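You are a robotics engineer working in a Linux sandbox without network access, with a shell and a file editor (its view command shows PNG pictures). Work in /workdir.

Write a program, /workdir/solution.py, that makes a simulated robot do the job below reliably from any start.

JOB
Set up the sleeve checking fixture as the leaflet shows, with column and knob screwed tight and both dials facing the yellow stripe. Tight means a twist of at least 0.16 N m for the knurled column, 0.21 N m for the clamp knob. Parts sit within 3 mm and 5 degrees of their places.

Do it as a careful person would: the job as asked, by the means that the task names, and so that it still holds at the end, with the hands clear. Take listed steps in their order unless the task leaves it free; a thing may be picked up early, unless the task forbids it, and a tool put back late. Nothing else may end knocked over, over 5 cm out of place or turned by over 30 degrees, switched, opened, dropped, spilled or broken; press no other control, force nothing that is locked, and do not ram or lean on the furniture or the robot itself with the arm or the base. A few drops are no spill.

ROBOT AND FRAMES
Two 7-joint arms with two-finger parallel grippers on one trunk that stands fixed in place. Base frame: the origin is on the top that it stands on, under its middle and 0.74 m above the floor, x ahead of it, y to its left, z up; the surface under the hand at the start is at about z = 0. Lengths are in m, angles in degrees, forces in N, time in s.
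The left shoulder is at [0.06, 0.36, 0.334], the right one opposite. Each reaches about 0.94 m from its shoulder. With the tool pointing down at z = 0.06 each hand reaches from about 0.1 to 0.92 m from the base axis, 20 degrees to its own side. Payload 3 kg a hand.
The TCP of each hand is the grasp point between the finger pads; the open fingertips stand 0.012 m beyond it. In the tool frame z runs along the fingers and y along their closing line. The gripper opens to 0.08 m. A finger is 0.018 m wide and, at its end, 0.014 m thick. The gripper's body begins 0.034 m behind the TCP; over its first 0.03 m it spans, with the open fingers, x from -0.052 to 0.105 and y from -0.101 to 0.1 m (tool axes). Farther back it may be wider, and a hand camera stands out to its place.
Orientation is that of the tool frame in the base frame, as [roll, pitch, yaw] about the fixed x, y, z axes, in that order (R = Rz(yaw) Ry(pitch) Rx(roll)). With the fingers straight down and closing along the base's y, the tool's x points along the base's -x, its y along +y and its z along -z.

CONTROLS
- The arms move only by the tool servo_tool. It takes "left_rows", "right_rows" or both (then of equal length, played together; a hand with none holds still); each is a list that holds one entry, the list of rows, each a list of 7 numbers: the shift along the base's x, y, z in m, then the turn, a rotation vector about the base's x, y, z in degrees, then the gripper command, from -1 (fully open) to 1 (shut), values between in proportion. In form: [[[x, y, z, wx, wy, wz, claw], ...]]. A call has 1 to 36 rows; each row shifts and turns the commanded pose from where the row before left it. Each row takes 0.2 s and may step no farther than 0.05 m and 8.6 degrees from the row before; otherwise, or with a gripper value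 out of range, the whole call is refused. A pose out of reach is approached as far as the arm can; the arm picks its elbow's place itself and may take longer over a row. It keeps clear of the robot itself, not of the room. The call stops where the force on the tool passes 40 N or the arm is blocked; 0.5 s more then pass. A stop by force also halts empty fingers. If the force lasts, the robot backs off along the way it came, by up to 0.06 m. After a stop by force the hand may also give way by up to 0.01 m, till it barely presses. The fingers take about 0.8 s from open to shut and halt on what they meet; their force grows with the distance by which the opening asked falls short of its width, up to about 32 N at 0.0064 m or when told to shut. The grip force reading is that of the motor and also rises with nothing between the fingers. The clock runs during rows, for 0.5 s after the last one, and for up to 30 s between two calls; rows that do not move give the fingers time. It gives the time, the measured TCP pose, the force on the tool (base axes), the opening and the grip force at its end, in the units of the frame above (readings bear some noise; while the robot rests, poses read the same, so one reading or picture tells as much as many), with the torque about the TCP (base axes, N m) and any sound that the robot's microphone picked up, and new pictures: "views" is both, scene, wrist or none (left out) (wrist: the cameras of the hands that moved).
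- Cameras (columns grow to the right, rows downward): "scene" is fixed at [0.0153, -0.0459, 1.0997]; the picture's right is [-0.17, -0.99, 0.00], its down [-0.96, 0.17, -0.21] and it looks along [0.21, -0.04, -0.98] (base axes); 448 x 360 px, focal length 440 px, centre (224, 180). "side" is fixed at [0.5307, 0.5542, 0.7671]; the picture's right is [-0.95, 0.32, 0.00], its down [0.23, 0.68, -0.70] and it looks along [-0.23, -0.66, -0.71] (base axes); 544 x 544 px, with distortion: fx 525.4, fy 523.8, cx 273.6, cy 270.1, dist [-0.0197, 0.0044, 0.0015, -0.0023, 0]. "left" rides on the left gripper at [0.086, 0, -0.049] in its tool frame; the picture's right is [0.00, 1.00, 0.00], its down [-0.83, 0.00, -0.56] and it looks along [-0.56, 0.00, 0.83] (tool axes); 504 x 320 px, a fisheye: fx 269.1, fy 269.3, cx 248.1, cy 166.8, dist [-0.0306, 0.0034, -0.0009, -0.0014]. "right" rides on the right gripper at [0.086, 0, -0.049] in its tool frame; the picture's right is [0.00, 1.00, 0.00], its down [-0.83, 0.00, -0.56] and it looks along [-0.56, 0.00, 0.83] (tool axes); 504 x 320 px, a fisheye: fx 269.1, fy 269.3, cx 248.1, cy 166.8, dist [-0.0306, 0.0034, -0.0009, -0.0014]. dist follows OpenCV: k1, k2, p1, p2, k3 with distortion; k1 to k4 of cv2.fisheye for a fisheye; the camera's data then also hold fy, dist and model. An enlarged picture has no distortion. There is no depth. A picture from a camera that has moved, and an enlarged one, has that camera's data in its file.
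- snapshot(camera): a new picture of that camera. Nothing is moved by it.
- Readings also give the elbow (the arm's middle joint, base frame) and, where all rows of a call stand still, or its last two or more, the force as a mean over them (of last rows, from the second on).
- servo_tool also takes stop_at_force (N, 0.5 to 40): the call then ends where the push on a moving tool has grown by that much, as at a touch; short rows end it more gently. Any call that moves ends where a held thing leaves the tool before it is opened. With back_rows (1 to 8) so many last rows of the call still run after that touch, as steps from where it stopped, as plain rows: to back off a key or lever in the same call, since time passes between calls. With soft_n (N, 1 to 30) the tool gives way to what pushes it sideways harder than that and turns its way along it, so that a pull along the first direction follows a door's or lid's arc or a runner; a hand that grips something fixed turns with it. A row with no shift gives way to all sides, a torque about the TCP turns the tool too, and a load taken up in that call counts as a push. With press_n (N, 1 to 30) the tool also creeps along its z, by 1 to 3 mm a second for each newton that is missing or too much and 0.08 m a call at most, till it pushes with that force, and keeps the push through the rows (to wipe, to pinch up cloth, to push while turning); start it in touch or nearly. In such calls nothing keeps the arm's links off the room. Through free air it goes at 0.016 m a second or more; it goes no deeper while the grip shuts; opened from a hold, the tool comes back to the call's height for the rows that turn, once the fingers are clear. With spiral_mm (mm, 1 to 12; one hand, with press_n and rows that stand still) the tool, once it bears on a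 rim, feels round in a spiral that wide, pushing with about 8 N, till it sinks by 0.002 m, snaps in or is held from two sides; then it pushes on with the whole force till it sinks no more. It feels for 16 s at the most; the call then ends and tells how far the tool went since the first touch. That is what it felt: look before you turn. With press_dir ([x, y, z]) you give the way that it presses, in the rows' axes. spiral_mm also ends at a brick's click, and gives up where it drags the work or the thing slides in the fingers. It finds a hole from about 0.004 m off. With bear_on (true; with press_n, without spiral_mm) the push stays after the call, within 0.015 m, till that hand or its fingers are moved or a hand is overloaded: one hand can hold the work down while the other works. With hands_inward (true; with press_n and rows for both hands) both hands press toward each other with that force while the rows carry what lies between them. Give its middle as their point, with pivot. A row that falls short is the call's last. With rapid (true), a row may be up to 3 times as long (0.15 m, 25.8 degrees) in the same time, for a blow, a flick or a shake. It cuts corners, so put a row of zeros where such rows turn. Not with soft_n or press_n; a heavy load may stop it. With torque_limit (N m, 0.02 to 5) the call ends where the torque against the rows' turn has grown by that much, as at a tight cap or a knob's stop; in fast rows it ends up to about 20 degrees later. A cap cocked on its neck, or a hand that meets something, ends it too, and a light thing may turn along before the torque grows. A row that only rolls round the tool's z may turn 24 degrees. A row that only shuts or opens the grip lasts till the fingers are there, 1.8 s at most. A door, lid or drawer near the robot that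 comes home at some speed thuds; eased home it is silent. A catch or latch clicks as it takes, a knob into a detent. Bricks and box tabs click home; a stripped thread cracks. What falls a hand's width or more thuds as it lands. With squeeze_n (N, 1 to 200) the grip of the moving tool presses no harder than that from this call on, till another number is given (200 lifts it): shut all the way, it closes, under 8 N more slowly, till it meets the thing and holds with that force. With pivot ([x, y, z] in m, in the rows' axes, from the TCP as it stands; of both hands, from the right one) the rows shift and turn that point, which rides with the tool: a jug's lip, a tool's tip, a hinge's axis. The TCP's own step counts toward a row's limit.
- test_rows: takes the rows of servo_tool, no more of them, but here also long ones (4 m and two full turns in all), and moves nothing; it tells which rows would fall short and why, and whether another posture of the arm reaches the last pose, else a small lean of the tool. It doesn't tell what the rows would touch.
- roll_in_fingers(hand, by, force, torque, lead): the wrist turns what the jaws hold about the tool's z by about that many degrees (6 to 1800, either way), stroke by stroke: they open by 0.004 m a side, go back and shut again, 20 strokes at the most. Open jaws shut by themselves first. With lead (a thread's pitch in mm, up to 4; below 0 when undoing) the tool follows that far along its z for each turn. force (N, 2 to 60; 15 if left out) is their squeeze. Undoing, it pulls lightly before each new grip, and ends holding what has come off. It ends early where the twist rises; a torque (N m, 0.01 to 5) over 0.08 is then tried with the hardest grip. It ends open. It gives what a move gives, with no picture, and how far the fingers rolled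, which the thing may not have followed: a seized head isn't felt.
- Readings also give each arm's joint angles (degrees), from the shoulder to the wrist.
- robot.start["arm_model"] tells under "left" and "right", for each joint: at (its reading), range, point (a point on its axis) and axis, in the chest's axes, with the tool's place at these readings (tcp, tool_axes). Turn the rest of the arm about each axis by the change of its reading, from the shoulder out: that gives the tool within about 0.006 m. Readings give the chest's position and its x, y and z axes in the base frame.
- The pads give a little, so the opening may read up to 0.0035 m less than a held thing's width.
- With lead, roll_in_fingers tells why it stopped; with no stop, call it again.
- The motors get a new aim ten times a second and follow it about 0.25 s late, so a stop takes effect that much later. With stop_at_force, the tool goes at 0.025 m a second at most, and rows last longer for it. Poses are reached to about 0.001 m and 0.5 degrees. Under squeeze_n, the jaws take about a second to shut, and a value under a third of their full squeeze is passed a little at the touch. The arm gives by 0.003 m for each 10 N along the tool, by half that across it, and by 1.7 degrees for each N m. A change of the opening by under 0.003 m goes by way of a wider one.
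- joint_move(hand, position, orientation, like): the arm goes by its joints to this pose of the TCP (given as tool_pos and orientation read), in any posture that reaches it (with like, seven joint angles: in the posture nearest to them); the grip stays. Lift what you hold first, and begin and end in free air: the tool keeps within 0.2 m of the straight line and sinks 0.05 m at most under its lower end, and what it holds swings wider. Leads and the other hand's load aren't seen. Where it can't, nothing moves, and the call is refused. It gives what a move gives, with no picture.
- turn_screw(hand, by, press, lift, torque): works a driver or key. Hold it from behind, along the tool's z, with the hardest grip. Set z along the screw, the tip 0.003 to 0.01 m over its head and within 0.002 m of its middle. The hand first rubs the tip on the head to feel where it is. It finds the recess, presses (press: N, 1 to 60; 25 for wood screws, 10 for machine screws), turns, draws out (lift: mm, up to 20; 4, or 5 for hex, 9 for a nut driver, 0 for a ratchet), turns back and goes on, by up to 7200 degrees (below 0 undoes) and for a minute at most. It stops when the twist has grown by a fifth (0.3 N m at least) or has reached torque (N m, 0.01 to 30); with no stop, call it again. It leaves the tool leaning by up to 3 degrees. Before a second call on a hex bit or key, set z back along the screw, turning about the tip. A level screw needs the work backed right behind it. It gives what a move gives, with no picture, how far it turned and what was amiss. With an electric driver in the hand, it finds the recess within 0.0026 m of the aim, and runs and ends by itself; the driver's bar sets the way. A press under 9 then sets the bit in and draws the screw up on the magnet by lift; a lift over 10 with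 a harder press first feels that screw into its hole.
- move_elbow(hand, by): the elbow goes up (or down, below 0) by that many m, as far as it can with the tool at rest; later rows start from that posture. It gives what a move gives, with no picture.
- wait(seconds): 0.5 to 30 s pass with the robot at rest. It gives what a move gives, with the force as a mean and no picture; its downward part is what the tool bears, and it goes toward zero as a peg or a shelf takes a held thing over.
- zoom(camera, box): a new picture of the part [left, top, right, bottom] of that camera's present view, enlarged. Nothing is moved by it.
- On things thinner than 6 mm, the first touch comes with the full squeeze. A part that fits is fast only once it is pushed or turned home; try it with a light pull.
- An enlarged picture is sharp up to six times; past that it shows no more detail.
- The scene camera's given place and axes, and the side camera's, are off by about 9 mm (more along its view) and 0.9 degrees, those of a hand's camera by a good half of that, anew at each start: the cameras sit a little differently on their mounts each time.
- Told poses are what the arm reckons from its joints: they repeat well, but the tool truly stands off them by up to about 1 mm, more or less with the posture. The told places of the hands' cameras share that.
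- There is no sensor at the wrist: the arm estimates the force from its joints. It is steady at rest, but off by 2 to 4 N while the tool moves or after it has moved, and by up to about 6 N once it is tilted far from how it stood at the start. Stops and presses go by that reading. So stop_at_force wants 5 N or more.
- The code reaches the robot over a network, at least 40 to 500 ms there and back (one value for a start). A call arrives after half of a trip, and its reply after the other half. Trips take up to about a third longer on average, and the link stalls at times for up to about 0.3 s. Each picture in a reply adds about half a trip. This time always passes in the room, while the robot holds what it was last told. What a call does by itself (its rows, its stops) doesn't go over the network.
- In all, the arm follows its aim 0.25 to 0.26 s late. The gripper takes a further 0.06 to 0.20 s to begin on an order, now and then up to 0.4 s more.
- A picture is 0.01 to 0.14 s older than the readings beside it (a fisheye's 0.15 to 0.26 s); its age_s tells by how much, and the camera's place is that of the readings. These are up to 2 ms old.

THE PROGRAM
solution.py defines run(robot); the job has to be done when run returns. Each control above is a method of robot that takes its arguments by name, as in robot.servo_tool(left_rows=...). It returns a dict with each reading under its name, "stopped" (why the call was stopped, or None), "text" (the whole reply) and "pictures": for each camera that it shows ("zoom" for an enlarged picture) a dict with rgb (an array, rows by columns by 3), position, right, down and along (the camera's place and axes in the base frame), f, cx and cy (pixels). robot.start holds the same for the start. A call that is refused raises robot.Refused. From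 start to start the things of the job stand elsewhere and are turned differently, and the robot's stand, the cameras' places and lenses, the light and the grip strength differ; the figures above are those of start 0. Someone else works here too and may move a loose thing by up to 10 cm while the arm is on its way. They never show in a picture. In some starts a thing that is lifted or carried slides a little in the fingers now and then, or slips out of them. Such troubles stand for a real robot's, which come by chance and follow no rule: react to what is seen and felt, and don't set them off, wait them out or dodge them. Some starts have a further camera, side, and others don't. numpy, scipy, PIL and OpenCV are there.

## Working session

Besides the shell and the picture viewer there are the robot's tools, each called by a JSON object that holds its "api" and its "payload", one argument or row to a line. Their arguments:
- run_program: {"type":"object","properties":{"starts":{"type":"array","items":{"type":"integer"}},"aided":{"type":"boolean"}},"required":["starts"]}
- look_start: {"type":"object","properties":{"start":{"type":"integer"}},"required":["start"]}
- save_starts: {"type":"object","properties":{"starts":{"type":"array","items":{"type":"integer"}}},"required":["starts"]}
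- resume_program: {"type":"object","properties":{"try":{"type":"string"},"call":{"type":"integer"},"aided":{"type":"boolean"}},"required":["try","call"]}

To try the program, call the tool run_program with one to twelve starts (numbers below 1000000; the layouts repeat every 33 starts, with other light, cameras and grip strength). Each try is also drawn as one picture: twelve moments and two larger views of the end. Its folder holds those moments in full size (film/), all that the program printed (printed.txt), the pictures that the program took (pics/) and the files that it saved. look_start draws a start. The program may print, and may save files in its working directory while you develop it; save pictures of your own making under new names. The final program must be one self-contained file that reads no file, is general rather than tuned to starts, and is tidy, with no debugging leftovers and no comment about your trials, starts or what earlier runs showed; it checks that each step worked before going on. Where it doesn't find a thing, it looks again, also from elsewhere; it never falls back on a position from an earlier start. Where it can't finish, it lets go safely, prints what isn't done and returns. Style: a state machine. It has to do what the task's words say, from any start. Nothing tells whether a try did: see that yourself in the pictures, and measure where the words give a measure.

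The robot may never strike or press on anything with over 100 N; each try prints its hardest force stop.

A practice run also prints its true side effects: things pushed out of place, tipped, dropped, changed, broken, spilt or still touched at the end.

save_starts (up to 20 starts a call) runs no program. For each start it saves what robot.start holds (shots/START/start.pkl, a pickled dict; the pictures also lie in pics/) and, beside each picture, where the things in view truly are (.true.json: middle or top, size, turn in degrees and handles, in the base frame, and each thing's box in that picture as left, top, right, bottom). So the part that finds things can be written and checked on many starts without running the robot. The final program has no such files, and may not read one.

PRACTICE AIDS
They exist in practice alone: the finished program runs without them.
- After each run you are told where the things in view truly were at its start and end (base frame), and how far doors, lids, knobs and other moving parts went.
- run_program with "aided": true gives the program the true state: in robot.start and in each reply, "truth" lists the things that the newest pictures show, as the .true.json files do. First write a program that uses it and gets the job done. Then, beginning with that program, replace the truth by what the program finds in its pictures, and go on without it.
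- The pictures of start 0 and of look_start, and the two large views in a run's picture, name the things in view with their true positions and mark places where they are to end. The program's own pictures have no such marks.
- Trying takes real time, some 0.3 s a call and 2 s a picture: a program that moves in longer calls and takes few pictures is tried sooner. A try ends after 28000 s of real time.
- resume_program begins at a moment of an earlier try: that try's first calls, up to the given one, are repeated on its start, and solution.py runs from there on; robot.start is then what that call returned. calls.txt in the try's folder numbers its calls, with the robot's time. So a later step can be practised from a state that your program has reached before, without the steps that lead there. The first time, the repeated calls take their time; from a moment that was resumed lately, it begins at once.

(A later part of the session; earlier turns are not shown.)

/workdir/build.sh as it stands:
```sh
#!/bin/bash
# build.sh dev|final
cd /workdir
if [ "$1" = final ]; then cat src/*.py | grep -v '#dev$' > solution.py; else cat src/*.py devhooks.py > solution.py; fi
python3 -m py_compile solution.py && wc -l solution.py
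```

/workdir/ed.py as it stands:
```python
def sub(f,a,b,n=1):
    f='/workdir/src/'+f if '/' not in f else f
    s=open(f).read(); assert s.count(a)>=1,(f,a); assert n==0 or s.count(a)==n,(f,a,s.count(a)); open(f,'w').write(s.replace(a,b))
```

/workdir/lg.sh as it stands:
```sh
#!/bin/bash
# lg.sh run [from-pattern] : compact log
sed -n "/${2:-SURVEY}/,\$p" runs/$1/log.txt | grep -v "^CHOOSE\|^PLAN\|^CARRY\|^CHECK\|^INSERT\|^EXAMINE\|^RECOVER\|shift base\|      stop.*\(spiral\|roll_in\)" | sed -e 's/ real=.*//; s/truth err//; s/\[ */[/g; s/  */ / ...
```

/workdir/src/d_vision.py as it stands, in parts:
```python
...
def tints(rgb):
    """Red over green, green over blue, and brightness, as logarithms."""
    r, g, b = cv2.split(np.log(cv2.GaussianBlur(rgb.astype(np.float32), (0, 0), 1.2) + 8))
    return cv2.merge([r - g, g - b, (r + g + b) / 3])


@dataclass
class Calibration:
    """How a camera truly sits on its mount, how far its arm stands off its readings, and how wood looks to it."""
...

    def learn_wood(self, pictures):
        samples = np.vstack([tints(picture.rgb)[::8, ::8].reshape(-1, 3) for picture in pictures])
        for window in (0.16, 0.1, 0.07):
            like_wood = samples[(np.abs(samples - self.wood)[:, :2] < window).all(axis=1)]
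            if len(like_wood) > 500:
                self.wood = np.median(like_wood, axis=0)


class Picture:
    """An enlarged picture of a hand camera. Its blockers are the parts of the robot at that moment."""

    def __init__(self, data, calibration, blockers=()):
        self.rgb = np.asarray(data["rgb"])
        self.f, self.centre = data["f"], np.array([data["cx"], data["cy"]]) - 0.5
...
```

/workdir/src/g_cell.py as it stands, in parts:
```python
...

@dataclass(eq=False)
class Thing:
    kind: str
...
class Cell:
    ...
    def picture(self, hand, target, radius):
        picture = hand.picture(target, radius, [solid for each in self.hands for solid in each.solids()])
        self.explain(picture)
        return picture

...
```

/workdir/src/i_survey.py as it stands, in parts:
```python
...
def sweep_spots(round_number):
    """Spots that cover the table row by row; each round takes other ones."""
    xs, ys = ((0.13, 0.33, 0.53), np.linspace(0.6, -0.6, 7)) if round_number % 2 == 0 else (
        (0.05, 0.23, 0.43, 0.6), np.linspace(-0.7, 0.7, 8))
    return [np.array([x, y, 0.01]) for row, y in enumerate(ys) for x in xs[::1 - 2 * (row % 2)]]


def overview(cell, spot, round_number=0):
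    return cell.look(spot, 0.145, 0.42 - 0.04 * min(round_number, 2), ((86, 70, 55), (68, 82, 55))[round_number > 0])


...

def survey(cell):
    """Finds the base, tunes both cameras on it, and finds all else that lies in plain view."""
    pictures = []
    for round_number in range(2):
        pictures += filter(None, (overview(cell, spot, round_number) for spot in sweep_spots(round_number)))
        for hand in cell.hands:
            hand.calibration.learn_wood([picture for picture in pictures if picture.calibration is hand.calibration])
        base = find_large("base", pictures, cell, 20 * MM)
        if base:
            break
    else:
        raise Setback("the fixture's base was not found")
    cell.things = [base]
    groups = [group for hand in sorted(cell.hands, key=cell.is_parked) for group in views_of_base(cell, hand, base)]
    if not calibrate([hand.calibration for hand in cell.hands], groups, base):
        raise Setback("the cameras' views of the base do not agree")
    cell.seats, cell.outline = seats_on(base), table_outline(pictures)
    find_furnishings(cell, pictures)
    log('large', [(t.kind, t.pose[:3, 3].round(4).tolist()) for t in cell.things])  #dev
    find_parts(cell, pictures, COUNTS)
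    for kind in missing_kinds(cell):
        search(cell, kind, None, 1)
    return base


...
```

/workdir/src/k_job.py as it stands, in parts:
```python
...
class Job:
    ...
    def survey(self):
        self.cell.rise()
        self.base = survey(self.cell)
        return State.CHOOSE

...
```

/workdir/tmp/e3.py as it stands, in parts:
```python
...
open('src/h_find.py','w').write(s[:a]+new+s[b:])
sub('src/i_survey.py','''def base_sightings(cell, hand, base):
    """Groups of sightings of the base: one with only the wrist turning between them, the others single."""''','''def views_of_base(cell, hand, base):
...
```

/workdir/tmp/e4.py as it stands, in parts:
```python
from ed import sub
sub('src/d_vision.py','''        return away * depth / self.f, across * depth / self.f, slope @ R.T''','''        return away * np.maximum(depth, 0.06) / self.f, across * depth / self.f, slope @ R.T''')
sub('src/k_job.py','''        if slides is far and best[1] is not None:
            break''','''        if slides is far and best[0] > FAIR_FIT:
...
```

```bash
cd /workdir; sed -n 1010,1034p runs/041_start174/trace.txt | cut -c1-260; ./lg.sh 041_start174 "knob t=" 220 | head -90
```

```text
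2653.5 right servo_tool {'stop_at_force': 14, 'sum': [-0.6, 0.1, -141.0, -0.0, 0.3, 0.0], 'n': 5, 'claw': 1.0} -> [0.4531, -0.4111, 0.0349] [-179.7, 23.7, -82.6] F [1.0, 0.1, -2.3] [-0.06, 0.13, 0.15] gap 0.0396 q [-19.1, 19.2, 7.7, 146.4, 43.6, 29.6, -150.1] 
2656.0 right servo_tool {'stop_at_force': 6, 'sum': [0.4, 0.4, -17.4, -0.0, 0.3, 0.0], 'n': 9, 'claw': 1.0} -> [0.4533, -0.4111, 0.0211] [179.6, 23.8, -82.9] F [0.4, -0.5, -1.4] [0.11, -0.03, 0.04] gap 0.0396 q [-19.2, 21.9, 7.9, 145.3, 43.9, 28.6, -150.5] sto
2657.2 right servo_tool {'sum': [0.0, 0.0, 0.0, 0.0, 0.0, 0.0], 'n': 1, 'claw': -0.18} -> [0.4534, -0.4111, 0.0212] [179.6, 23.8, -82.8] F [0.6, -0.7, -1.6] [0.14, -0.02, 0.02] gap 0.0466 q [-19.3, 21.9, 7.9, 145.3, 43.9, 28.6, -150.6] 
2659.4 right servo_tool {'sum': [0.0, 0.0, 125.2, 0.0, 0.0, 0.0], 'n': 7, 'claw': -0.18} -> [0.4534, -0.411, 0.1458] [179.6, 23.8, -82.9] F [0.5, -0.8, -1.9] [0.12, -0.05, -0.2] gap 0.0466 q [-18.5, -0.1, 4.8, 149.5, 32.2, 44.7, -136.9] 
2662.8 right joint_move {'position': [0.556, -0.338, 0.172], 'orientation': [-180.0, -10.0, -120.0]} -> [0.5562, -0.3384, 0.172] [180.0, -10.0, -120.1] F [-1.3, -0.9, -2.3] [-0.02, -0.04, -0.21] gap 0.0466 q [4.6, 8.1, -0.1, 133.3, -11.7, 44.9, -46.7] 
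2664.1 right wait {'seconds': 0.5} -> [0.5561, -0.3383, 0.1718] [-180.0, -10.0, -120.0] F [-1.2, -0.8, -2.1] [0.01, -0.06, -0.22] gap 0.0466 q [4.6, 8.1, -0.1, 133.3, -11.7, 44.9, -46.8] 
2668.1 right joint_move {'position': [0.528, -0.233, 0.172], 'orientation': [180.0, -10.0, 150.0]} -> [0.5277, -0.2335, 0.1715] [179.9, -10.1, 150.0] F [-1.6, -2.6, -2.7] [0.3, -0.24, -0.14] gap 0.0466 q [12.4, 7.1, 1.0, 134.6, 9.6, 46.1, 36.2] 
2669.3 right wait {'seconds': 0.5} -> [0.5277, -0.2336, 0.1715] [179.8, -10.1, 150.2] F [-1.4, -2.7, -2.7] [0.29, -0.24, -0.12] gap 0.0466 q [12.3, 7.1, 1.0, 134.6, 9.6, 46.1, 36.1] 
2674.7 right joint_move {'position': [0.602, -0.248, 0.146], 'orientation': [180.0, 0.0, -109.0]} -> [0.6014, -0.2483, 0.146] [-179.9, -0.2, -108.6] F [0.1, -1.5, -2.2] [0.19, 0.04, -0.14] gap 0.0466 q [11.8, 16.8, -0.1, 126.7, -0.2, 36.5, -59.6] 
2676.0 right servo_tool {'sum': [0.0, 0.0, 0.0, 0.0, 0.0, 0.0], 'n': 1, 'claw': -0.5} -> [0.6014, -0.2485, 0.146] [-179.9, -0.1, -108.7] F [-0.1, -1.5, -2.7] [0.16, 0.05, -0.14] gap 0.0596 q [11.8, 16.8, -0.2, 126.7, -0.2, 36.5, -59.5] 
2680.1 right servo_tool {'stop_at_force': 14, 'sum': [0.7, -0.4, -82.7, 0.1, 0.1, 0.0], 'n': 3, 'claw': -0.5} -> [0.6021, -0.2486, 0.0635] [-179.9, -0.1, -108.7] F [0.3, -0.8, -1.4] [0.22, 0.03, -0.1] gap 0.0596 q [11.5, 27.4, 0.1, 125.8, -0.6, 26.7, -59.2] 
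2681.3 right wait {'seconds': 0.5} -> [0.602, -0.2486, 0.0635] [-179.9, -0.2, -108.7] F [0.3, -0.9, -1.3] [0.22, 0.01, -0.13] gap 0.0596 q [11.5, 27.4, 0.1, 125.8, -0.6, 26.7, -59.2] 
2682.9 right servo_tool {'sum': [-0.1, -0.2, -9.4, 0.2, 0.0, 0.0], 'n': 1, 'claw': -0.5} -> [0.6016, -0.2488, 0.0534] [179.6, 0.1, -108.6] F [-0.7, -2.0, -2.5] [0.31, -0.06, -0.03] gap 0.0596 q [10.9, 28.9, 0.6, 125.4, -0.1, 26.0, -59.8] 
2685.1 right servo_tool {'stop_at_force': 10, 'sum': [0.3, -0.0, -35.3, -0.2, -0.3, -0.1], 'n': 2, 'claw': -0.5} -> [0.6024, -0.249, 0.0181] [-179.6, 0.2, -108.7] F [0.1, -3.1, -2.1] [0.32, -0.02, 0.03] gap 0.0596 q [11.1, 33.9, 0.4, 124.3, -0.6, 21.4, -59.4] 
2686.3 right servo_tool {'squeeze_n': 200, 'sum': [0.0, 0.0, 0.0, 0.0, 0.0, 0.0], 'n': 1, 'claw': 1.0} -> [0.6022, -0.2489, 0.0185] [-179.5, 0.3, -108.7] F [-0.3, -2.5, -2.2] [0.28, -0.04, -0.11] gap 0.04 q [11.1, 33.8, 0.4, 124.4, -0.6, 21.3, -59.3] stopped i
2687.8 right servo_tool {'sum': [0.0, 0.0, 20.0, 0.0, 0.0, 0.0], 'n': 4, 'claw': 1.0} -> [0.6021, -0.2489, 0.0385] [-179.5, 0.3, -108.7] F [0.1, -2.3, -4.7] [0.35, 0.02, -0.26] gap 0.04 q [11.0, 30.9, 0.5, 125.3, -0.7, 23.2, -59.2] 
2690.0 right servo_tool {'sum': [0.0, 0.0, 135.4, 0.0, 0.0, 0.0], 'n': 7, 'claw': 1.0} -> [0.6027, -0.249, 0.174] [-179.5, 0.3, -108.7] F [0.1, -1.1, -2.3] [0.09, 0.09, -0.27] gap 0.04 q [10.1, 13.6, 1.4, 126.6, -0.5, 39.3, -59.4] 
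2691.6 right joint_move {'position': [0.538, -0.219, 0.191], 'orientation': [178.0, -10.0, -77.0]} -> [0.538, -0.2192, 0.1911] [177.4, -10.5, -76.8] F [-1.6, -0.8, -2.1] [0.34, -0.15, -0.2] gap 0.04 q [14.2, 5.5, 4.6, 133.9, -15.1, 45.2, -73.0] 
2693.1 right joint_move {'position': [0.49, -0.167, 0.223], 'orientation': [160.0, -19.0, -24.0]} -> [0.4894, -0.1663, 0.2231] [159.8, -19.1, -24.3] F [-0.7, -1.2, -2.8] [0.18, -0.11, -0.27] gap 0.04 q [20.8, 0.4, 11.6, 135.6, -32.6, 56.3, -98.6] 
right joint_move {'position': [0.332, 0.092, 0.25], 'orientation': [-175.0, 90.0, -145.0]} EXC it found no way there; nothing moved
2696.1 right joint_move {'position': [0.459, -0.081, 0.228], 'orientation': [116.0, 17.0, 72.0]} -> [0.4587, -0.0809, 0.2282] [116.1, 17.4, 71.6] F [-2.4, -2.0, -0.8] [0.21, -0.13, 0.24] gap 0.04 q [48.1, 2.2, 4.4, 143.2, -83.8, 63.9, -147.7] 
2698.4 right joint_move {'position': [0.332, 0.092, 0.25], 'orientation': [-175.0, 90.0, -145.0]} -> [0.3316, 0.0922, 0.2498] [-15.9, 89.7, 14.0] F [0.9, 0.8, -1.4] [-0.02, -0.3, 0.13] gap 0.04 q [90.0, 4.0, -17.8, 150.7, -134.6, 71.0, -197.1] 
2699.7 right wait {'seconds': 0.5} -> [0.3316, 0.0922, 0.2496] [1.5, 89.8, 31.3] F [0.6, 1.0, -1.1] [-0.05, -0.28, 0.09] gap 0.04 q [90.0, 4.0, -17.8, 150.7, -134.4, 71.0, -197.0] 
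2701.8 right servo_tool {'sum': [0.5, -0.4, 0.0, 0.5, -0.2, 0.1], 'n': 1, 'claw': 1.0} -> [0.3322, 0.0914, 0.2495] [-0.8, 89.8, 29.0] F [0.8, 1.8, -1.2] [-0.07, -0.25, 0.04] gap 0.04 q [89.9, 3.9, -17.8, 150.8, -134.6, 71.0, -196.9] 
2705.4 right servo_tool {'stop_at_force': 14, 'sum': [-0.1, 0.4, -72.9, 0.5, -0.2, 0.1], 'n': 3, 'claw': 1.0} -> [0.3321, 0.0921, 0.1772] [39.3, 89.1, 69.1] F [-2.2, 0.0, 0.2] [-0.24, -0.03, 0.1] gap 0.04 q [92.0, 18.2, -17.7, 147.5, -133.1, 76.4, -186.6] 
 examine knob 0.76 [0.296 -0.334 0.018] -> [0.2963 -0.3346 0.0174] tilt 0 [247, 248] [247, 248] False 
TAKE knob t=2046
 plan right tilt 30 cost 9.8 open 8.0 to_seat False pad [-8.7 0. 14.7] leave [0.4398 -0.4399 0.0171]
 shift knob [-0.7 0.2 0. ] 0.76 249
 closed 31.9 [0.5 -0.1 -3. ]
 hold knob [0.4 0.1 0.3] [0. -0. 0.] 0.73 250 31.9 tilt 0.1 
SET_DOWN knob t=2076
 examine knob 0.82 [0.44 -0.44 0.01] -> [0.4396 -0.4394 0.01 ] tilt 1 [251, 252] [251, 252] False 
TAKE knob t=2098
 plan right tilt 0 cost 0.8 open 8.0 to_seat True pad [0. 0. 14.5] leave [0.3403 0.1466 0.1145]
 shift knob [-0.7 -0.2 0.3] 0.75 253
 closed 31.9 [-1.6 -1. -2.2]
 hold knob [0. 0.2 -0.6] [0. 0. -0.] 0.72 254 31.9 tilt 0.2 
 hold knob [0. 0. -0.1] [0. -0. -0.] 0.73 255 31.9 tilt 0.2 
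 shift column [-0.2 0.1 0.1] 0.45 255
 down 9.4 drop 0.0 True [0. -0.7] [0.4 -2.9 -2.3]
 beside 0.6 0.2
SCREW knob t=2133
 roll 6.1 0.6 None 720.0
 seated knob [0.2 -0.1 6.8] 0.4 0.75 [1.] [256] 
 roll 4.7 0.3 None 720.0
 seated knob [0.2 -0.2 3.7] 0.5 0.75 [1.] [257] 
 roll 2.0 0.4 None 720.0
 seated knob [0.2 -0.1 0.7] 0.5 0.74 [1.] [258] 
 roll 2.7 0.3 the twist at the wrist rose to the torque asked for 115.0
 seated knob [0.1 0. 0.6] 0.2 0.68 [1.] [259] 
 tighten 0.21 [0.14, 0.03, 0.03, 0.1, 0.0, 0.02, -0.12, 0.06, 0.06, 0.16, 0.09, 0.03, 0.1, 0.11] [-0.17, -0.11, -0.13, -0.02, -0.04, -0.09, -0.09, -0.08]
 roll 3.3 0.1 the twist at the wrist rose to the torque asked for 471.0
 seated knob [0.1 -0.1 0.7] 0.3 0.58 [1.] [260] 
 tighten 0.41 [0.09, 0.03, 0.14, 0.03, 0.15, 0.13, 0.2, 0.2, 0.24, 0.38, 0.32, 0.18, 0.16, 0.1] [-0.17, -0.18, -0.14, -0.24, -0.18, -0.06, -0.13, -0.18]
 seated knob [0.2 -0.3 0.4] 0.4 0.75 [1.] [261] 
 examine bush 0.77 [0.201 0.358 0.01 ] -> [0.2015 0.3575 0.0104] tilt 2 [262, 263] [262, 263] False 
TAKE bush t=2475
 plan right tilt -30 cost 12.7 open 8.0 to_seat True pad [15.5 0. 25.4] leave [0.34 0.0964 0.1107]
 shift bush [-0.3 -0.3 0.6] 0.78 264
 closed 18.5 [1.5 -1.2 -1.8]
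 hold bush [-1.5 0. -0.3] [0. 0.1 -0. ] 0.67 265 18.5 tilt 0.2 
 hold bush [-0.9 0. 0.5] [0.1 0.2 -0.1] 0.57 266 18.5 tilt 0.1 
 shift bridge [-0.5 -0.1 0.4] 0.52 266
 down 11.8 drop 0.0 True [0.1 0.3] [-1.1 -3.1 -2.7]
 spiral 0.7 [-0.3 -2.4]
 hold bush [0. 0. 0.] [0. 0. 0.] 0.3 267 18.5 tilt 0.1 
 beside 3.0 0.1
 seated bush [0.1 -0.1 0.6] 0.2 0.6 [1.] [268] 
 examine bush 0.75 [0.526 0.468 0.01 ] -> [0.5262 0.4678 0.01 ] tilt 1 [269, 270] [269, 270] False 
TAKE bush t=2542
 plan left tilt 0 cost 1.7 open 8.0 to_seat True pad [0. 0. 25.1] leave [0.3401 0.0441 0.1061]
 shift bush [-0.2 0.2 0.1] 0.74 271
 closed 19.1 [-0.1 -0.2 1.4]
 hold bush [-1.2 -0.1 -0.1] [-0. -0.3 -0. ] 0.61 272 19.1 tilt 0.2 
 hold bush [0.5 -0. -0.2] [0. -0.2 0. ] 0.64 273 19.1 tilt 0.4 
 shift bridge [-0. -0.1 -0.1] 0.6 273
 down -0.1 drop 0.0 True [-0.3 -0.4] [0.8 0.3 1.2]
 beside 0.6 0.4
 seated bush [0. -0. 0.2] 0.1 0.61 [1.] [274] 
 examine dial 0.59 [0.486 -0.096 0.017] -> [0.4864 -0.0955 0.0173] tilt 100 [275, 276] [275, 276] False 
TAKE dial t=2593
 plan right tilt 0.0 cost -1.5 open 8.2 to_seat False pad [36. 52.2 -4. ] leave [0.4533 -0.4096 0.0201]
 shift dial [0.5 -0.6 0.2] 0.54 277
 closed 39.6 [0.2 -0.6 3. ]
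 hold dial [0.2 -0.4 0.5] [-0.9 -0.4 -2.2] 0.64 278 39.6 tilt 90.0 
SET_DOWN dial t=2645
 examine dial 0.63 [0.594 -0.272 0.009] -> [0.5939 -0.2718 0.0087] tilt 89 [279, 280] [279, 280] False 
TAKE dial t=2669
 plan right tilt -90 cost 19.0 open 8.0 to_seat True pad [70.5 -0. 9.8] leave [0.3317 0.0922 0.136 ]
 shift dial [-0. -0. 0.2] 0.59 281
 stop 2686.3 servo_tool {'squeeze_n': 200, 'sum': [0.0, 0.0, 0.0, 0.0, 0.0, 0.0], 'n': 1, 'claw': 1.0} stopped in row 1 (right hand): the force on the tool passed its limit at 40 N (the readings are from after the stop);
 closed 40.0 [-0.3 -2.5 -2.2]
 exc right joint_move it found no way there; nothing moved
 hold dial [-0. -0.2 -0.5] [-0. 0.6 -0.3] 0.65 282 40.0 tilt 0.5 
 hold dial [0.2 -0. -0.1] [-0. 0.4 0.1] 0.66 283 40.0 tilt 0.4 
 shift bush [0.3 -0.9 0.2] 0.49 283
 down 3.1 drop 3.0 False [-0.5 -0.4] [0.1 1.2 0.8]
 beside 1.4 0.3
 seated dial [-0.1 -0.1 0.5] 0.7 0.48 [0.84] [284] 
 examine dial 0.59 [0.44 -0.42 0.01] -> [0.4416 -0.4199 0.0082] tilt 89 [285, 286] [285, 286] False 
TAKE dial t=2735
 plan right tilt -48 cost 10.6 open 8.0 to_seat True pad [43.6 0. 49.3] leave [0.3454 0.0388 0.1294]
 shift dial [-0.2 -0.3 0.1] 0.55 287
 closed 42.9 [1.2 -0.9 -1.8]
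 hold dial [0.7 0.1 -1.3] [-0.2 0.1 0.2] 0.52 288 42.9 tilt 0.6 
 hold dial [0.3 -0.1 -0.5] [0.1 0.1 -0.2] 0.5 289 42.9 tilt 0.3 
 shift bush [-0.2 0.1 0.5] 0.6 289
 down 0.0 drop 0.0 False [0.4 -0.4] [-1.2 -2.1 4.9]
 beside 0.3 0.2
 seated dial [-0.1 0. -0.1] 0.4 0.47 [0.82] [290] 
FACE_DIALS dial t=2780
 seated dial [-0.3 -0.2 -0.3] 0.4 0.58 [1.67] [291, 292] 
 facing 148.6
 turn right 149 2.2
```

```bash
cd /workdir; cat src/f_hand.py; grep -h "tighten" runs/04[01]_*/log.txt | cut -c1-24 | awk '{print $2}' | sort -n | tr '\n' ' '
```

```text
# ---------------------------------------------------------------- moving a hand

TRAVEL_MARGIN = 0.02
OWN_STAND_MARGIN, OTHER_STAND_MARGIN = 20.5 * MM, 27 * MM
AIM_BELOW_AXIS = 10
HAND_CORNERS = np.vstack([solid.skin(25 * MM) for solid in PALM + fingers(FULL_OPENING / 2)])


class Setback(Exception):
    """A move did not go as planned; the job takes stock and tries again."""


class Slip(Setback):
    def __init__(self, thing, place):
        super().__init__(f"the {thing.kind} slipped out of the fingers")
        self.thing, self.place = thing, place


def loaded_hand(shape, hold):
    """Balls that cover the hand and a part that it holds."""
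    return np.vstack([HAND_BALLS, np.column_stack([apply(hold, shape.balls[:, :3]), shape.balls[:, 3]])])


class Hand:
    """One arm with its gripper and camera."""

    def __init__(self, name, robot, readings):
        self.name, self.robot, self.readings = name, robot, readings
        self.arm = Arm(readings["arm_model"][name], np.array(readings["chest position"]))
        camera = robot.start["pictures"][name]
        self.calibration, self.drift = Calibration(), np.zeros(3)
        self.mount = pose(CAMERA_ON_TOOL, self.tool[:3, :3].T @ camera_pose(camera)[:3, :3])
        self.lens = camera["f"], np.array([camera["cx"], camera["cy"]]), np.array(camera["rgb"].shape[1::-1])
        self.asked_opening = self.opening
        self.held, self.hold, self.held_width = None, None, 0.0
        self.stand, self.other_stand = self.arm.stand(), []
        self.shunned = []
        self.random = np.random.default_rng(0)

    def reading(self, name):
        return self.readings[f"{self.name}_{name}"]

    @property
    def tool(self):
        rotation = Rotation.from_euler("xyz", self.reading("orientation"), degrees=True)
        return pose(self.reading("tool_pos") + self.calibration.offset + self.drift, rotation.as_matrix())

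    @property
    def posture(self):
        return np.radians(self.reading("joint angles"))

    @property
    def opening(self):
        return self.reading("finger_gap")

    def solids(self):
        return self.arm.links(self.posture) + [solid.moved(self.tool) for solid in PALM + fingers(self.opening)]

    def call(self, control, **arguments):
        reply = getattr(self.robot, control)(**arguments)
        self.readings.update(reply)
        if self.held and ("left the tool" in (reply["stopped"] or "") or not self.pinches(self.held_width)):
            lost, self.held = self.held, None
            raise Slip(lost, self.tool[:3, 3])
        return reply

    def play(self, steps, **options):
        """Plays rows of shifts and turns with the opening last asked for."""
        claw = float(np.clip(1 - 2 * self.asked_opening / FULL_OPENING, -1, 1))
        rows = [[*map(float, step), claw] for step in steps]
        return self.call("servo_tool", **{f"{self.name}_rows": [rows]}, **options)

    def slide(self, goal, stride=0.03, twist=7.0, **options):
        """Moves the tool straight toward a pose; returns why it was stopped, if it was."""
        here = self.tool
        way = np.r_[goal[:3, 3] - here[:3, 3], np.degrees(rotation_vector(goal[:3, :3] @ here[:3, :3].T))]
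        count = int(max(np.linalg.norm(way[:3]) / stride, np.linalg.norm(way[3:]) / twist)) + 1
        for done in range(0, count, 36):
            stopped = self.play([way / count] * min(36, count - done), **options)["stopped"]
            if stopped:
                return stopped
        return None

    def creep(self, goal, leeway=3 * MM):
        """Slides slowly through what should be free air."""
        stopped = self.slide(goal, stop_at_force=14)
        if stopped or not self.at(goal, leeway):
            raise Setback(f"the {self.name} hand was held up: {stopped or 'out of reach'}")

    def at(self, goal, shift=3 * MM, degrees=2.5):
        miss = inverse(goal) @ self.tool
        return np.linalg.norm(miss[:3, 3]) < shift and np.linalg.norm(rotation_vector(miss[:3, :3])) < np.radians(degrees)

    def set_opening(self, opening, **options):
        self.asked_opening = opening
        self.play([np.zeros(6)], **options)

    def pinches(self, width):
        return self.opening > 0.85 * width - 1.5 * MM

    def twists(self, count):
        """Turns the tool clockwise by small steps; returns the twist on it at rest after each."""
        return [self.play([np.r_[0, 0, 0, 0, 0, -2]])[f"{self.name}_wrist_torque"][2] for _ in range(count)]

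    def tighten(self):
        """Grips what stands between the open fingers and turns it on as hard as they can; returns the twist it bore."""
        opening, lacking = self.opening, 110 - self.arm.roll_left(self.posture)
        if lacking > 0:
            self.slide(self.tool @ pose(rotation=turn(Z, -lacking)), twist=20)
        self.set_opening(0.0, squeeze_n=200)
        self.play([np.r_[0, 0, 0, 0, 0, -4]] * 12)
        loaded = self.twists(14)
        self.set_opening(opening)
        idle = self.twists(8)
        log('    tighten', round(np.mean(sorted(loaded)[-6:]) - np.mean(idle), 2), loaded, idle)  #dev
        return np.mean(sorted(loaded)[-6:]) - np.mean(idle)

    def swing(self, q):
        """Goes to a posture by the joints or, if that is refused and the way is short, by the tool. Else False."""
        goal = self.arm.chain(q[None])[2][0]
        orientation = Rotation.from_matrix(goal[:3, :3]).as_euler("xyz", degrees=True)
        try:
            stopped = self.call("joint_move", hand=self.name, position=goal[:3, 3].tolist(),
                                orientation=orientation.tolist(), like=np.degrees(q).tolist())["stopped"]
        except self.robot.Refused:
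            if np.abs(q - self.posture).max() > 0.4:
                return False
            stopped = self.slide(goal, stop_at_force=20)
        if stopped or not self.at(goal, 10 * MM, 5):
            raise Setback(f"the {self.name} arm did not arrive: {stopped}")
        return True

    def carried_balls(self):
        return HAND_BALLS if self.held is None else loaded_hand(self.held.shape, self.hold)

    def room_by_stands(self, points):
        """How much nearer to the arms' stands the robot would let these points of the hand come, up to 10 mm."""
        return np.minimum(clearance(self.stand, points, OWN_STAND_MARGIN, 10 * MM),
                          clearance(self.other_stand, points, OTHER_STAND_MARGIN, 10 * MM))

    def reluctance(self, tools):
        """A cost for tool poses close to the arms' stands, or like one at which something went wrong."""
        gaps = self.room_by_stands(apply_all(tools, HAND_CORNERS))
        failures = np.zeros(len(tools))
        for T in self.shunned:
            alike = np.einsum("nij,ij->n", tools[:, :3, :3], T[:3, :3]) > 1 + 2 * np.cos(np.radians(20))
            failures += alike & (np.linalg.norm(tools[:, :3, 3] - T[:3, 3], axis=1) < 0.02)
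        return np.where((gaps > 0) & (failures < 2), 500 * (10 * MM - gaps) + 6 * failures, np.inf)

    def follow(self, route):
        """Goes through the postures in legs so short that the tool keeps near a straight line."""
        along = np.linspace(0, 1, 9)[:, None]
        ahead = list(route)
        for _ in range(60):
            start = self.posture
            path = self.arm.chain(start + along * (ahead[0] - start))[2][:, :3, 3]
            off_line = np.linalg.norm(path - (path[0] + along * (path[-1] - path[0])), axis=1).max()
            straight = off_line < 0.12 and path[:, 2].min() > path[[0, -1], 2].min() - 0.03
            ahead = ahead[1:] if straight and self.swing(ahead[0]) else [(start + ahead[0]) / 2, *ahead]
            if not ahead:
                return
        raise Setback(f"the {self.name} arm finds no way")

    def viewing_pose(self, target, span, yaw, elevation):
        """The tool pose from which the camera sees the target at this distance, heading and angle of dip."""
        ray = self.mount[:3, :3] @ turn(X, -AIM_BELOW_AXIS) @ Z
        rotation = turn(Z, yaw) @ turn(Y, elevation - 90 + angle(ray, Z)) @ TOOL_DOWN
        return pose(target - rotation @ (span * ray + self.mount[:3, 3]), rotation)

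    def picture(self, target, radius, blockers):
        """An enlarged picture of a ball round the target, once the arm has come to rest.

        The camera's told place also corrects the tool's, which drifts a little with the posture.
        """
        self.call("wait", seconds=0.5)
        f, centre, size = self.lens
        p = apply(inverse(self.tool @ self.mount @ self.calibration.mount_fix), target)
        half = np.clip(f * np.arctan(radius / np.linalg.norm(p)), 42, size.min() / 2)
        middle = np.clip(centre + f * np.radians(angle(p, Z)) * unit(p[:2]), half, size - half)
        reply = self.robot.zoom(camera=self.name, box=np.rint([*middle - half, *middle + half]).astype(int).tolist())
        picture = Picture(reply["pictures"]["zoom"], self.calibration, blockers)
        self.drift += picture.told[:3, 3] + self.calibration.offset - apply(self.tool, CAMERA_ON_TOOL)
        return picture


class Wayfinder:
    """Looks for a free way between two postures by growing branches from both. Near them it may be tight."""

    def __init__(self, hand, start, goal, solids, carried):
        self.hand, self.solids, self.carried = hand, solids, carried
        self.ends = np.array([start, goal])
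        self.at_ends = self.room(self.ends) - 5 * MM

    def room(self, q):
        return clearance(self.solids, *self.hand.arm.balls(q, self.carried))

    def advance(self, one, other):
        """Where the straight way from one posture to the other has to end, and whether that is at the other."""
        q = np.linspace(one, other, int(np.abs(other - one).max() / 0.07) + 3)
        near_ends = (self.at_ends + 0.035 * np.linalg.norm(q[:, None] - self.ends, axis=2)).min(axis=1)
        blocked = np.flatnonzero(self.room(q) < np.minimum(near_ends, TRAVEL_MARGIN))
        return (q[max(blocked[0] - 2, 0)], False) if len(blocked) else (other, True)

    def vias(self, scatter, count=160):
        """Free postures beside and above the direct way, with the tool pointing down; the shortest detours first."""
        arm, random, (start, goal) = self.hand.arm, self.hand.random, self.ends
        q = start + np.clip(random.uniform(-0.2, 1.2, (count, 1)), 0, 1) * (goal - start)
        tools = arm.chain(q)[2]
        tools[:, :3, 3] += (random.uniform(0.1, scatter, (count, 1))
                            * random.normal([0.03, 0, 0.15], [0.12, 0.12, 0.06], (count, 3)))
        q = arm.solve(tools, q + random.normal(0, 0.5 * (scatter - 1), q.shape), 12)[0]
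        q = q[(self.room(q) > TRAVEL_MARGIN) & (arm.chain(q)[2][:, 2, 2] < 0.1)]
        return q[np.argsort(np.linalg.norm(q - start, axis=1) + np.linalg.norm(q - goal, axis=1))]

    def extend(self, branches, via):
        """Grows a branch toward a posture; returns it if it gets there."""
        nearest = min(branches, key=lambda branch: distance(branch[-1], via))
        for branch in [branches[0]] + [nearest] * (nearest is not branches[0]):
            end, arrived = self.advance(branch[-1], via)
            if arrived or (branch is nearest and distance(end, branch[-1]) > 0.25):
                branches.append([*branch, end])
            if arrived:
                return branches[-1]
        return None

    def route(self):
        """The postures to go through after the start, or None."""
        start, goal = self.ends
        if self.advance(start, goal)[1]:
            return [goal]
        trees = [[start]], [[goal]]
        for via in itertools.chain.from_iterable(map(self.vias, (1, 1.3, 1.6, 2))):
            out, home = (self.extend(branches, via) for branches in trees)
            if out and home:
                return self.shortened(out + home[-2::-1])
        return None

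    def shortened(self, way):
        ahead = next((k for k in range(len(way) - 1, 1, -1) if self.advance(way[0], way[k])[1]), 1)
        return [way[ahead], *self.shortened(way[ahead:])] if len(way) > 1 else []
0.21 0.24 0.25 0.26 0.26 0.29 0.32 0.32 0.33 0.33 0.33 0.34 0.34 0.34 0.34 0.36 0.36 0.37 0.38 0.38 0.39 0.39 0.39 0.4 0.4 0.41 0.41 0.41 0.41 0.42 0.42 0.42 0.42 0.44 0.44 0.45 0.45 0.46 0.47 0.5 0.52 0.54 
```

```bash
cd /workdir; ./lg.sh 041_start177 "" 200 | grep -i "button" | head -40
```

```text
 candidate button 0.75 [0.209 0.245 0.012] 
 examine button 0.83 [0.209 0.245 0.012] -> [0.21 0.2449 0.0127] tilt 0 [39, 40] [39, 40] False 
 candidate button 0.69 [0.468 0.065 0.011] 
 examine button 0.7 [0.468 0.065 0.011] -> [0.4685 0.0653 0.0123] tilt 0 [43, 44] [43, 44] False 
 candidate button 0.69 [0.428 -0.112 0.012] 
 examine button 0.81 [0.428 -0.112 0.012] -> [0.428 -0.111 0.0128] tilt 0 [45, 46] [45, 46] False 
 examine button 0.81 [0.428 -0.111 0.012] -> [0.4278 -0.1108 0.0125] tilt 0 [63, 64] [63, 64] False 
TAKE button t=340
 shift button [0.8 -0.7 0.6] 0.79 65
 hold button [-0.3 0.3 -0.5] [0.1 0. -0. ] 0.67 66 12.9 tilt 0.2 
 hold button [0.8 0. -0.4] [0. -0.1 -0. ] 0.67 67 12.9 tilt 0.2 
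 seated button [0. 0.2 0.1] 0.2 0.7 [0.74] [68] 
 examine button 0.8 [0.469 0.065 0.012] -> [0.4685 0.0645 0.0119] tilt 0 [69, 70] [69, 70] False 
TAKE button t=387
 shift button [0.6 0.1 0.4] 0.79 71
 hold button [-0.8 -0. -0.5] [0.1 -0. -0. ] 0.67 72 12.9 tilt 0.1 
 hold button [0.4 0.1 -0.3] [0. -0. -0.] 0.65 73 12.9 tilt 0.1 
 seated button [0.2 0.2 0.1] 0.4 0.66 [0.73] [74] 
 examine button 0.82 [0.21 0.245 0.012] -> [0.21 0.2451 0.0123] tilt 0 [75, 76] [75, 76] False 
TAKE button t=442
 shift button [0.1 0.1 0.3] 0.81 77
 hold button [0.6 0. -0.6] [-0.1 -0.1 0. ] 0.67 78 12.9 tilt 0.1 
 hold button [-0.1 -0.1 0. ] [-0.1 -0.2 0. ] 0.63 79 12.9 tilt 0.4 
 seated button [0.1 0. 0.1] 0.3 0.72 [0.74] [80] 
```

```bash
cd /workdir; export PYTHONPATH=.:$PYTHONPATH
cat > tmp/e1.py <<'E'
from ed import sub
sub('src/d_vision.py','''    def learn_wood(self, pictures):
        samples = np.vstack([tints(picture.rgb)[::8, ::8].reshape(-1, 3) for picture in pictures])
        for window in (0.16, 0.1, 0.07):
            like_wood = samples[(np.abs(samples - self.wood)[:, :2] < window).all(axis=1)]
            if len(like_wood) > 500:
                self.wood = np.median(like_wood, axis=0)
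''','''    def learn_wood(self, pictures):
        """Whatever the camera's colour cast, the wood has the warmest of the tints that fill much of the pictures."""
        samples = np.vstack([tints(picture.rgb)[::16, ::16].reshape(-1, 3) for picture in pictures])

        def like(tint, window):
            return samples[(np.abs(samples - tint)[:, :2] < window).all(axis=1)]

        probes = samples[::len(samples) // 300]
        counts = np.array([len(like(probe, 0.05)) for probe in probes])
        self.wood = max(probes[counts > 0.3 * counts.max()], key=lambda tint: tint[0] + tint[1])
        for window in (0.1, 0.07, 0.07):
            self.wood = np.median(like(self.wood, window), axis=0)
''')
sub('src/i_survey.py','''def survey(cell):
    """Finds the base, tunes both cameras on it, and finds all else that lies in plain view."""
    pictures = []
    for round_number in range(2):
        pictures += filter(None, (overview(cell, spot, round_number) for spot in sweep_spots(round_number)))
        for hand in cell.hands:
            hand.calibration.learn_wood([picture for picture in pictures if picture.calibration is hand.calibration])
''','''def survey(cell, attempt):
    """Finds the base, tunes both cameras on it, and finds all else that lies in plain view."""
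    pictures, cell.things = [], []
    for hand in cell.hands:
        hand.calibration = Calibration()
    for round_number in (attempt, attempt + 1):
        pictures += filter(None, (overview(cell, spot, round_number) for spot in sweep_spots(round_number)))
        for calibration in {id(picture.calibration): picture.calibration for picture in pictures}.values():
            calibration.learn_wood([picture for picture in pictures if picture.calibration is calibration])
''')
sub('src/k_job.py','survey(self.cell)','survey(self.cell, self.setbacks)')
sub('src/d_vision.py','''@dataclass
class Calibration:''','''@dataclass(eq=False)
class Calibration:''')
sub('src/i_survey.py','{id(picture.calibration): picture.calibration for picture in pictures}.values()','{picture.calibration for picture in pictures}')
E
python3 tmp/e1.py; cat src/g_cell.py; ./build.sh dev
```

```text
# ---------------------------------------------------------------- the work cell

TABLE = box((-300, 1200), (-1000, 1000), (-100, 0))
CAMERA_POLE = [cylinder(55, (0, 110), (-10, 0)), box((-70, 60), (-35, 35), (60, 110)), cylinder(30, (0, 1100), (-15, 0))]
CLUTTER = box((-300, 1200), (-1000, 1000), (-100, 105))
UNEXPLORED = [box((0, 310), (-1000, 1000), (-400, 0)).moved(pose(0.53 * X) @ LEAFLET_SLOPE),
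              box((660, 1200), (-1000, 1000), (0, 1200))]


@dataclass(eq=False)
class Thing:
    kind: str
    pose: np.ndarray
    score: float = 0.0
    fitted: bool = False
    mishaps: int = 0
    shifts: int = 0

    @property
    def shape(self):
        return SHAPES[self.kind]

    @property
    def middle(self):
        return apply(self.pose, self.shape.middle)

    @property
    def doubtful(self):
        """Whether it may not be there at all: it was faintly seen, or has often foiled the hand."""
        return not self.fitted and (self.score < FAIR_FIT or self.mishaps > 2)

    def solids(self):
        return self.shape.placed(self.pose)


@dataclass(eq=False)
class Seat:
    """A part's place on the base, in mm: how deep it goes onto what receives it, and how far it may fall home."""
    kind: str
    place: tuple
    receiver: str
    depth: float
    drop: float = 0.0
    twist: float = 0.0
    pose: np.ndarray | None = None
    filled_by: Thing | None = None
    tries: int = 0

    def height_of(self, thing):
        """How far above its home a part is that has entered this seat; infinite if it hasn't."""
        off = thing.middle - apply(self.pose, thing.shape.middle)
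        entered = (thing.kind == self.kind and np.linalg.norm(off[:2]) < 4 * MM and -3 < off[2] / MM < self.depth
                   and lean(thing.pose) < 8 and (thing.pose[2, 2] > 0 or self.kind in ("bridge", "washer")))
        return off[2] if entered else np.inf


def seats_on(base):
    """The seats in the leaflet's order."""
    stud, bushes = BASE_HOLES["stud"], (BUSH_SPACING, -BUSH_SPACING)
    seats = [*(Seat("button", (*hole, 9), "base", 13, 7.5) for hole in BASE_HOLES["rest"]),
             Seat("spigot", (*BASE_HOLES["centre"], 9), "base", 13, 4.5),
             Seat("column", (*stud, 22), "base", 14, twist=0.16),
             Seat("pillar", (*BASE_HOLES["pillar"], 9), "base", 13, 1.5),
             Seat("sleeve", (0, 0, 33), "spigot", 10, 3),
             Seat("bridge", (0, 0, 80), "column", 31, 3),
             Seat("washer", (*stud, 92), "column", 19, 9),
             Seat("knob", (*stud, 100), "column", 11, twist=0.21),
             *(Seat("bush", (0, y, 81), "bridge", 11, 4.5) for y in bushes),
             *(Seat("dial", (0, y, 64), "bush", 37, 9) for y in bushes)]
    for seat in seats:
        seat.pose = base.pose @ pose(MM * np.array(seat.place))
    return seats


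class Cell:
    """Both arms and all that is known of the table. One arm works while the other is parked."""

    def __init__(self, robot):
        readings = dict(robot.start)
        self.hands = [Hand(name, robot, readings) for name in ("left", "right")]
        self.things, self.seats, self.outline = [], [], None
        self.fixed = [TABLE, *CAMERA_POLE, *self.hands[0].stand, *self.hands[1].stand]
        for hand in self.hands:
            hand.other_stand = self.other(hand).stand
        self.parking = {hand: self.parking_posture(hand) for hand in self.hands}

    @staticmethod
    def parking_posture(hand):
        foot = hand.arm.points[0] * [1, 1, 0]
        outward = 25 * np.sign(foot[1])
        q, strain = hand.arm.postures(pose(foot + 0.33 * heading(outward) + 0.45 * Z, turn(Z, outward) @ TOOL_DOWN)[None])
        return q[0, strain.argmin()]

    def other(self, hand):
        return self.hands[hand is self.hands[0]]

    def of_kind(self, *kinds):
        return [thing for thing in self.things if thing.kind in kinds]

    def loose_parts(self):
        return [thing for thing in self.things if thing.shape.loose and not thing.fitted]

    def open_seats(self, kind):
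        return [seat for seat in self.seats if seat.kind == kind and seat.filled_by is None]

    def forget(self, thing):
        self.things = [other for other in self.things if other is not thing]

    def on_table(self, point, margin=5 * MM):
        return cv2.pointPolygonTest(self.outline, (float(point[0]), float(point[1])), True) > margin

    def solids(self, but=()):
        """The things on the table and the robot's fixed parts."""
        held = [hand.held for hand in self.hands]
        return self.fixed + [solid for thing in self.things if thing not in but and thing not in held
                             for solid in thing.solids()]

    def bounds(self):
        """The room behind the leaflet is out of bounds."""
        for leaflet in self.of_kind("leaflet"):
            return [box(((leaflet.pose[0, 3] + 0.105) / MM, 1200), (-1000, 1000), (0, 1200))]
        return UNEXPLORED

    def obstacles(self, hand, but=()):
        """All that this hand must keep off once the other one is parked."""
        other = self.other(hand)
        parked = self.parking[other]
        tool = other.arm.chain(parked[None])[2][0]
        return (self.solids(but) + self.bounds() + other.arm.links(parked)
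                + [solid.moved(tool) for solid in PALM + fingers(FULL_OPENING)])

    def is_parked(self, hand):
        return np.abs(hand.posture - self.parking[hand]).max() < 0.2

    def park(self, hand):
        if not self.is_parked(hand):
            self.go(hand, self.parking[hand], self.solids() + self.bounds() + self.other(hand).solids())

    def travel(self, hand, q):
        self.park(self.other(hand))
        self.go(hand, q, self.obstacles(hand))

    @staticmethod
    def go(hand, q, obstacles):
        route = Wayfinder(hand, hand.posture, q, obstacles + [CLUTTER], hand.carried_balls()).route()
        if route is None:
            raise Setback(f"no free way for the {hand.name} arm")
        hand.follow(route)

    def picture(self, hand, target, radius):
        picture = hand.picture(target, radius, [solid for each in self.hands for solid in each.solids()])
        self.explain(picture)
        return picture

    def explain(self, picture):
        for board in self.of_kind("pin block", "parts board"):
            picture.claim(board.shape, board.pose)

    def viewpoints(self, hand, target, span, elevations, apart_from, subject):
        """Postures from which this hand sees the target, each with its cost."""
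        choices = list(itertools.product(range(0, 360, 30), elevations))
        tools = np.array([hand.viewing_pose(target, span, yaw, elevation) for yaw, elevation in choices])
        eyes = (tools @ hand.mount)[:, :3, 3]
        costs = np.array([2.5 * elevations.index(elevation) for _, elevation in choices])
        costs += 40 * np.maximum(0, 0.08 - tools[:, 0, 3])
        for picture in apart_from:
            costs += [0.3 * max(0.0, 40 - angle(eye - target, picture.eye - target)) for eye in eyes]
        obstacles = self.obstacles(hand, but=[subject])
        spots = target + 0.012 * np.array([X, Y, -X, -Y]) + 0.004 * Z
        for solid in obstacles:
            costs += 3 * (solid.hides(spots, eyes[:, None]) & (solid.gap(spots) > 0)).sum(axis=1)
        q, strain = hand.arm.postures(tools)
        costs = costs[:, None] + strain + 0.6 * np.abs(q - hand.posture).max(axis=2) + 1.5 * self.is_parked(hand)
        q, costs = q.reshape(-1, 7), costs.ravel()
        costs[clearance(obstacles + [CLUTTER], *hand.arm.balls(q, HAND_BALLS)) < TRAVEL_MARGIN] = np.inf
        best = costs.reshape(strain.shape).argmin(axis=1) + strain.shape[1] * np.arange(len(tools))
        return [(costs[k], hand, q[k]) for k in best if np.isfinite(costs[k])]

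    def look(self, target, radius, span=0.28, elevations=(80, 62), apart_from=(), subject=None, hands=None):
        """A picture of the target from the best free viewpoint; the first elevations are preferred."""
        hands = hands or [hand for hand in self.hands if distance(target, hand.arm.points[0]) < 1.0]
        views = []
        for extra in (0, 1, 2):
            views += [(cost + 2 * extra, hand, q) for each in hands for cost, hand, q in
                      self.viewpoints(each, target, span + 0.08 * extra, elevations, apart_from, subject)]
            views.sort(key=lambda view: view[0])
            if views and views[0][0] < 6 + 2 * extra:
                break
        for _, hand, q in views[:6]:
            try:
                self.travel(hand, q)
            except Setback:
                continue
            return self.picture(hand, target, radius)
        return None

    def rise(self):
        """Takes both hands straight up, then back from the table's far edge, and parks them."""
        for hand in self.hands:
            hand.slide(shifted(hand.tool, Z * max(0.0, 0.36 - hand.tool[2, 3])))
            hand.slide(shifted(hand.tool, X * min(0.0, 0.5 - hand.tool[0, 3])))
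        for hand in sorted(self.hands, key=lambda each: distance(each.posture, self.parking[each])):
            self.park(hand)
2832 solution.py
```

{"api": "save_starts", "payload": {
  "starts": [200,201,202,203,204,205,206,207,208,209,210,211,212,213,214,215,216,217,218,219]
}}

```text
shots/200: start.pkl, pics/000_scene.true.json, pics/000_right.true.json, pics/000_left.true.json, pics/000_side.true.json
shots/201: start.pkl, pics/000_scene.true.json, pics/000_right.true.json, pics/000_left.true.json, pics/000_side.true.json
shots/202: start.pkl, pics/000_scene.true.json, pics/000_right.true.json, pics/000_left.true.json, pics/000_side.true.json
shots/203: start.pkl, pics/000_scene.true.json, pics/000_right.true.json, pics/000_left.true.json, pics/000_side.true.json
shots/204: start.pkl, pics/000_scene.true.json, pics/000_right.true.json, pics/000_left.true.json, pics/000_side.true.json
shots/205: start.pkl, pics/000_scene.true.json, pics/000_right.true.json, pics/000_left.true.json, pics/000_side.true.json
shots/206: start.pkl, pics/000_scene.true.json, pics/000_right.true.json, pics/000_left.true.json, pics/000_side.true.json
shots/207: start.pkl, pics/000_scene.true.json, pics/000_right.true.json, pics/000_left.true.json, pics/000_side.true.json
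shots/208: start.pkl, pics/000_scene.true.json, pics/000_right.true.json, pics/000_left.true.json, pics/000_side.true.json
shots/209: start.pkl, pics/000_scene.true.json, pics/000_right.true.json, pics/000_left.true.json, pics/000_side.true.json
shots/210: start.pkl, pics/000_scene.true.json, pics/000_right.true.json, pics/000_left.true.json, pics/000_side.true.json
shots/211: start.pkl, pics/000_scene.true.json, pics/000_right.true.json, pics/000_left.true.json, pics/000_side.true.json
shots/212: start.pkl, pics/000_scene.true.json, pics/000_right.true.json, pics/000_left.true.json, pics/000_side.true.json
shots/213: start.pkl, pics/000_scene.true.json, pics/000_right.true.json, pics/000_left.true.json, pics/000_side.true.json
shots/214: start.pkl, pics/000_scene.true.json, pics/000_right.true.json, pics/000_left.true.json, pics/000_side.true.json
shots/215: start.pkl, pics/000_scene.true.json, pics/000_right.true.json, pics/000_left.true.json, pics/000_side.true.json
shots/216: start.pkl, pics/000_scene.true.json, pics/000_right.true.json, pics/000_left.true.json, pics/000_side.true.json
shots/217: start.pkl, pics/000_scene.true.json, pics/000_right.true.json, pics/000_left.true.json, pics/000_side.true.json
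shots/218: start.pkl, pics/000_scene.true.json, pics/000_right.true.json, pics/000_left.true.json, pics/000_side.true.json
shots/219: start.pkl, pics/000_scene.true.json, pics/000_right.true.json, pics/000_left.true.json, pics/000_side.true.json
```

{"api": "save_starts", "payload": {
  "starts": [220,221,222,223,224,225,226,227,228,229,230,231,232,233,234,235,236,237,238,239]
}}

```text
shots/220: start.pkl, pics/000_scene.true.json, pics/000_right.true.json, pics/000_left.true.json, pics/000_side.true.json
shots/221: start.pkl, pics/000_scene.true.json, pics/000_right.true.json, pics/000_left.true.json, pics/000_side.true.json
shots/222: start.pkl, pics/000_scene.true.json, pics/000_right.true.json, pics/000_left.true.json, pics/000_side.true.json
shots/223: start.pkl, pics/000_scene.true.json, pics/000_right.true.json, pics/000_left.true.json, pics/000_side.true.json
shots/224: start.pkl, pics/000_scene.true.json, pics/000_right.true.json, pics/000_left.true.json, pics/000_side.true.json
shots/225: start.pkl, pics/000_scene.true.json, pics/000_right.true.json, pics/000_left.true.json, pics/000_side.true.json
shots/226: start.pkl, pics/000_scene.true.json, pics/000_right.true.json, pics/000_left.true.json, pics/000_side.true.json
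shots/227: start.pkl, pics/000_scene.true.json, pics/000_right.true.json, pics/000_left.true.json, pics/000_side.true.json
shots/228: start.pkl, pics/000_scene.true.json, pics/000_right.true.json, pics/000_left.true.json, pics/000_side.true.json
shots/229: start.pkl, pics/000_scene.true.json, pics/000_right.true.json, pics/000_left.true.json, pics/000_side.true.json
shots/230: start.pkl, pics/000_scene.true.json, pics/000_right.true.json, pics/000_left.true.json, pics/000_side.true.json
shots/231: start.pkl, pics/000_scene.true.json, pics/000_right.true.json, pics/000_left.true.json, pics/000_side.true.json
shots/232: start.pkl, pics/000_scene.true.json, pics/000_right.true.json, pics/000_left.true.json, pics/000_side.true.json
shots/233: start.pkl, pics/000_scene.true.json, pics/000_right.true.json, pics/000_left.true.json, pics/000_side.true.json
shots/234: start.pkl, pics/000_scene.true.json, pics/000_right.true.json, pics/000_left.true.json, pics/000_side.true.json
shots/235: start.pkl, pics/000_scene.true.json, pics/000_right.true.json, pics/000_left.true.json, pics/000_side.true.json
shots/236: start.pkl, pics/000_scene.true.json, pics/000_right.true.json, pics/000_left.true.json, pics/000_side.true.json
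shots/237: start.pkl, pics/000_scene.true.json, pics/000_right.true.json, pics/000_left.true.json, pics/000_side.true.json
shots/238: start.pkl, pics/000_scene.true.json, pics/000_right.true.json, pics/000_left.true.json, pics/000_side.true.json
shots/239: start.pkl, pics/000_scene.true.json, pics/000_right.true.json, pics/000_left.true.json, pics/000_side.true.json
```

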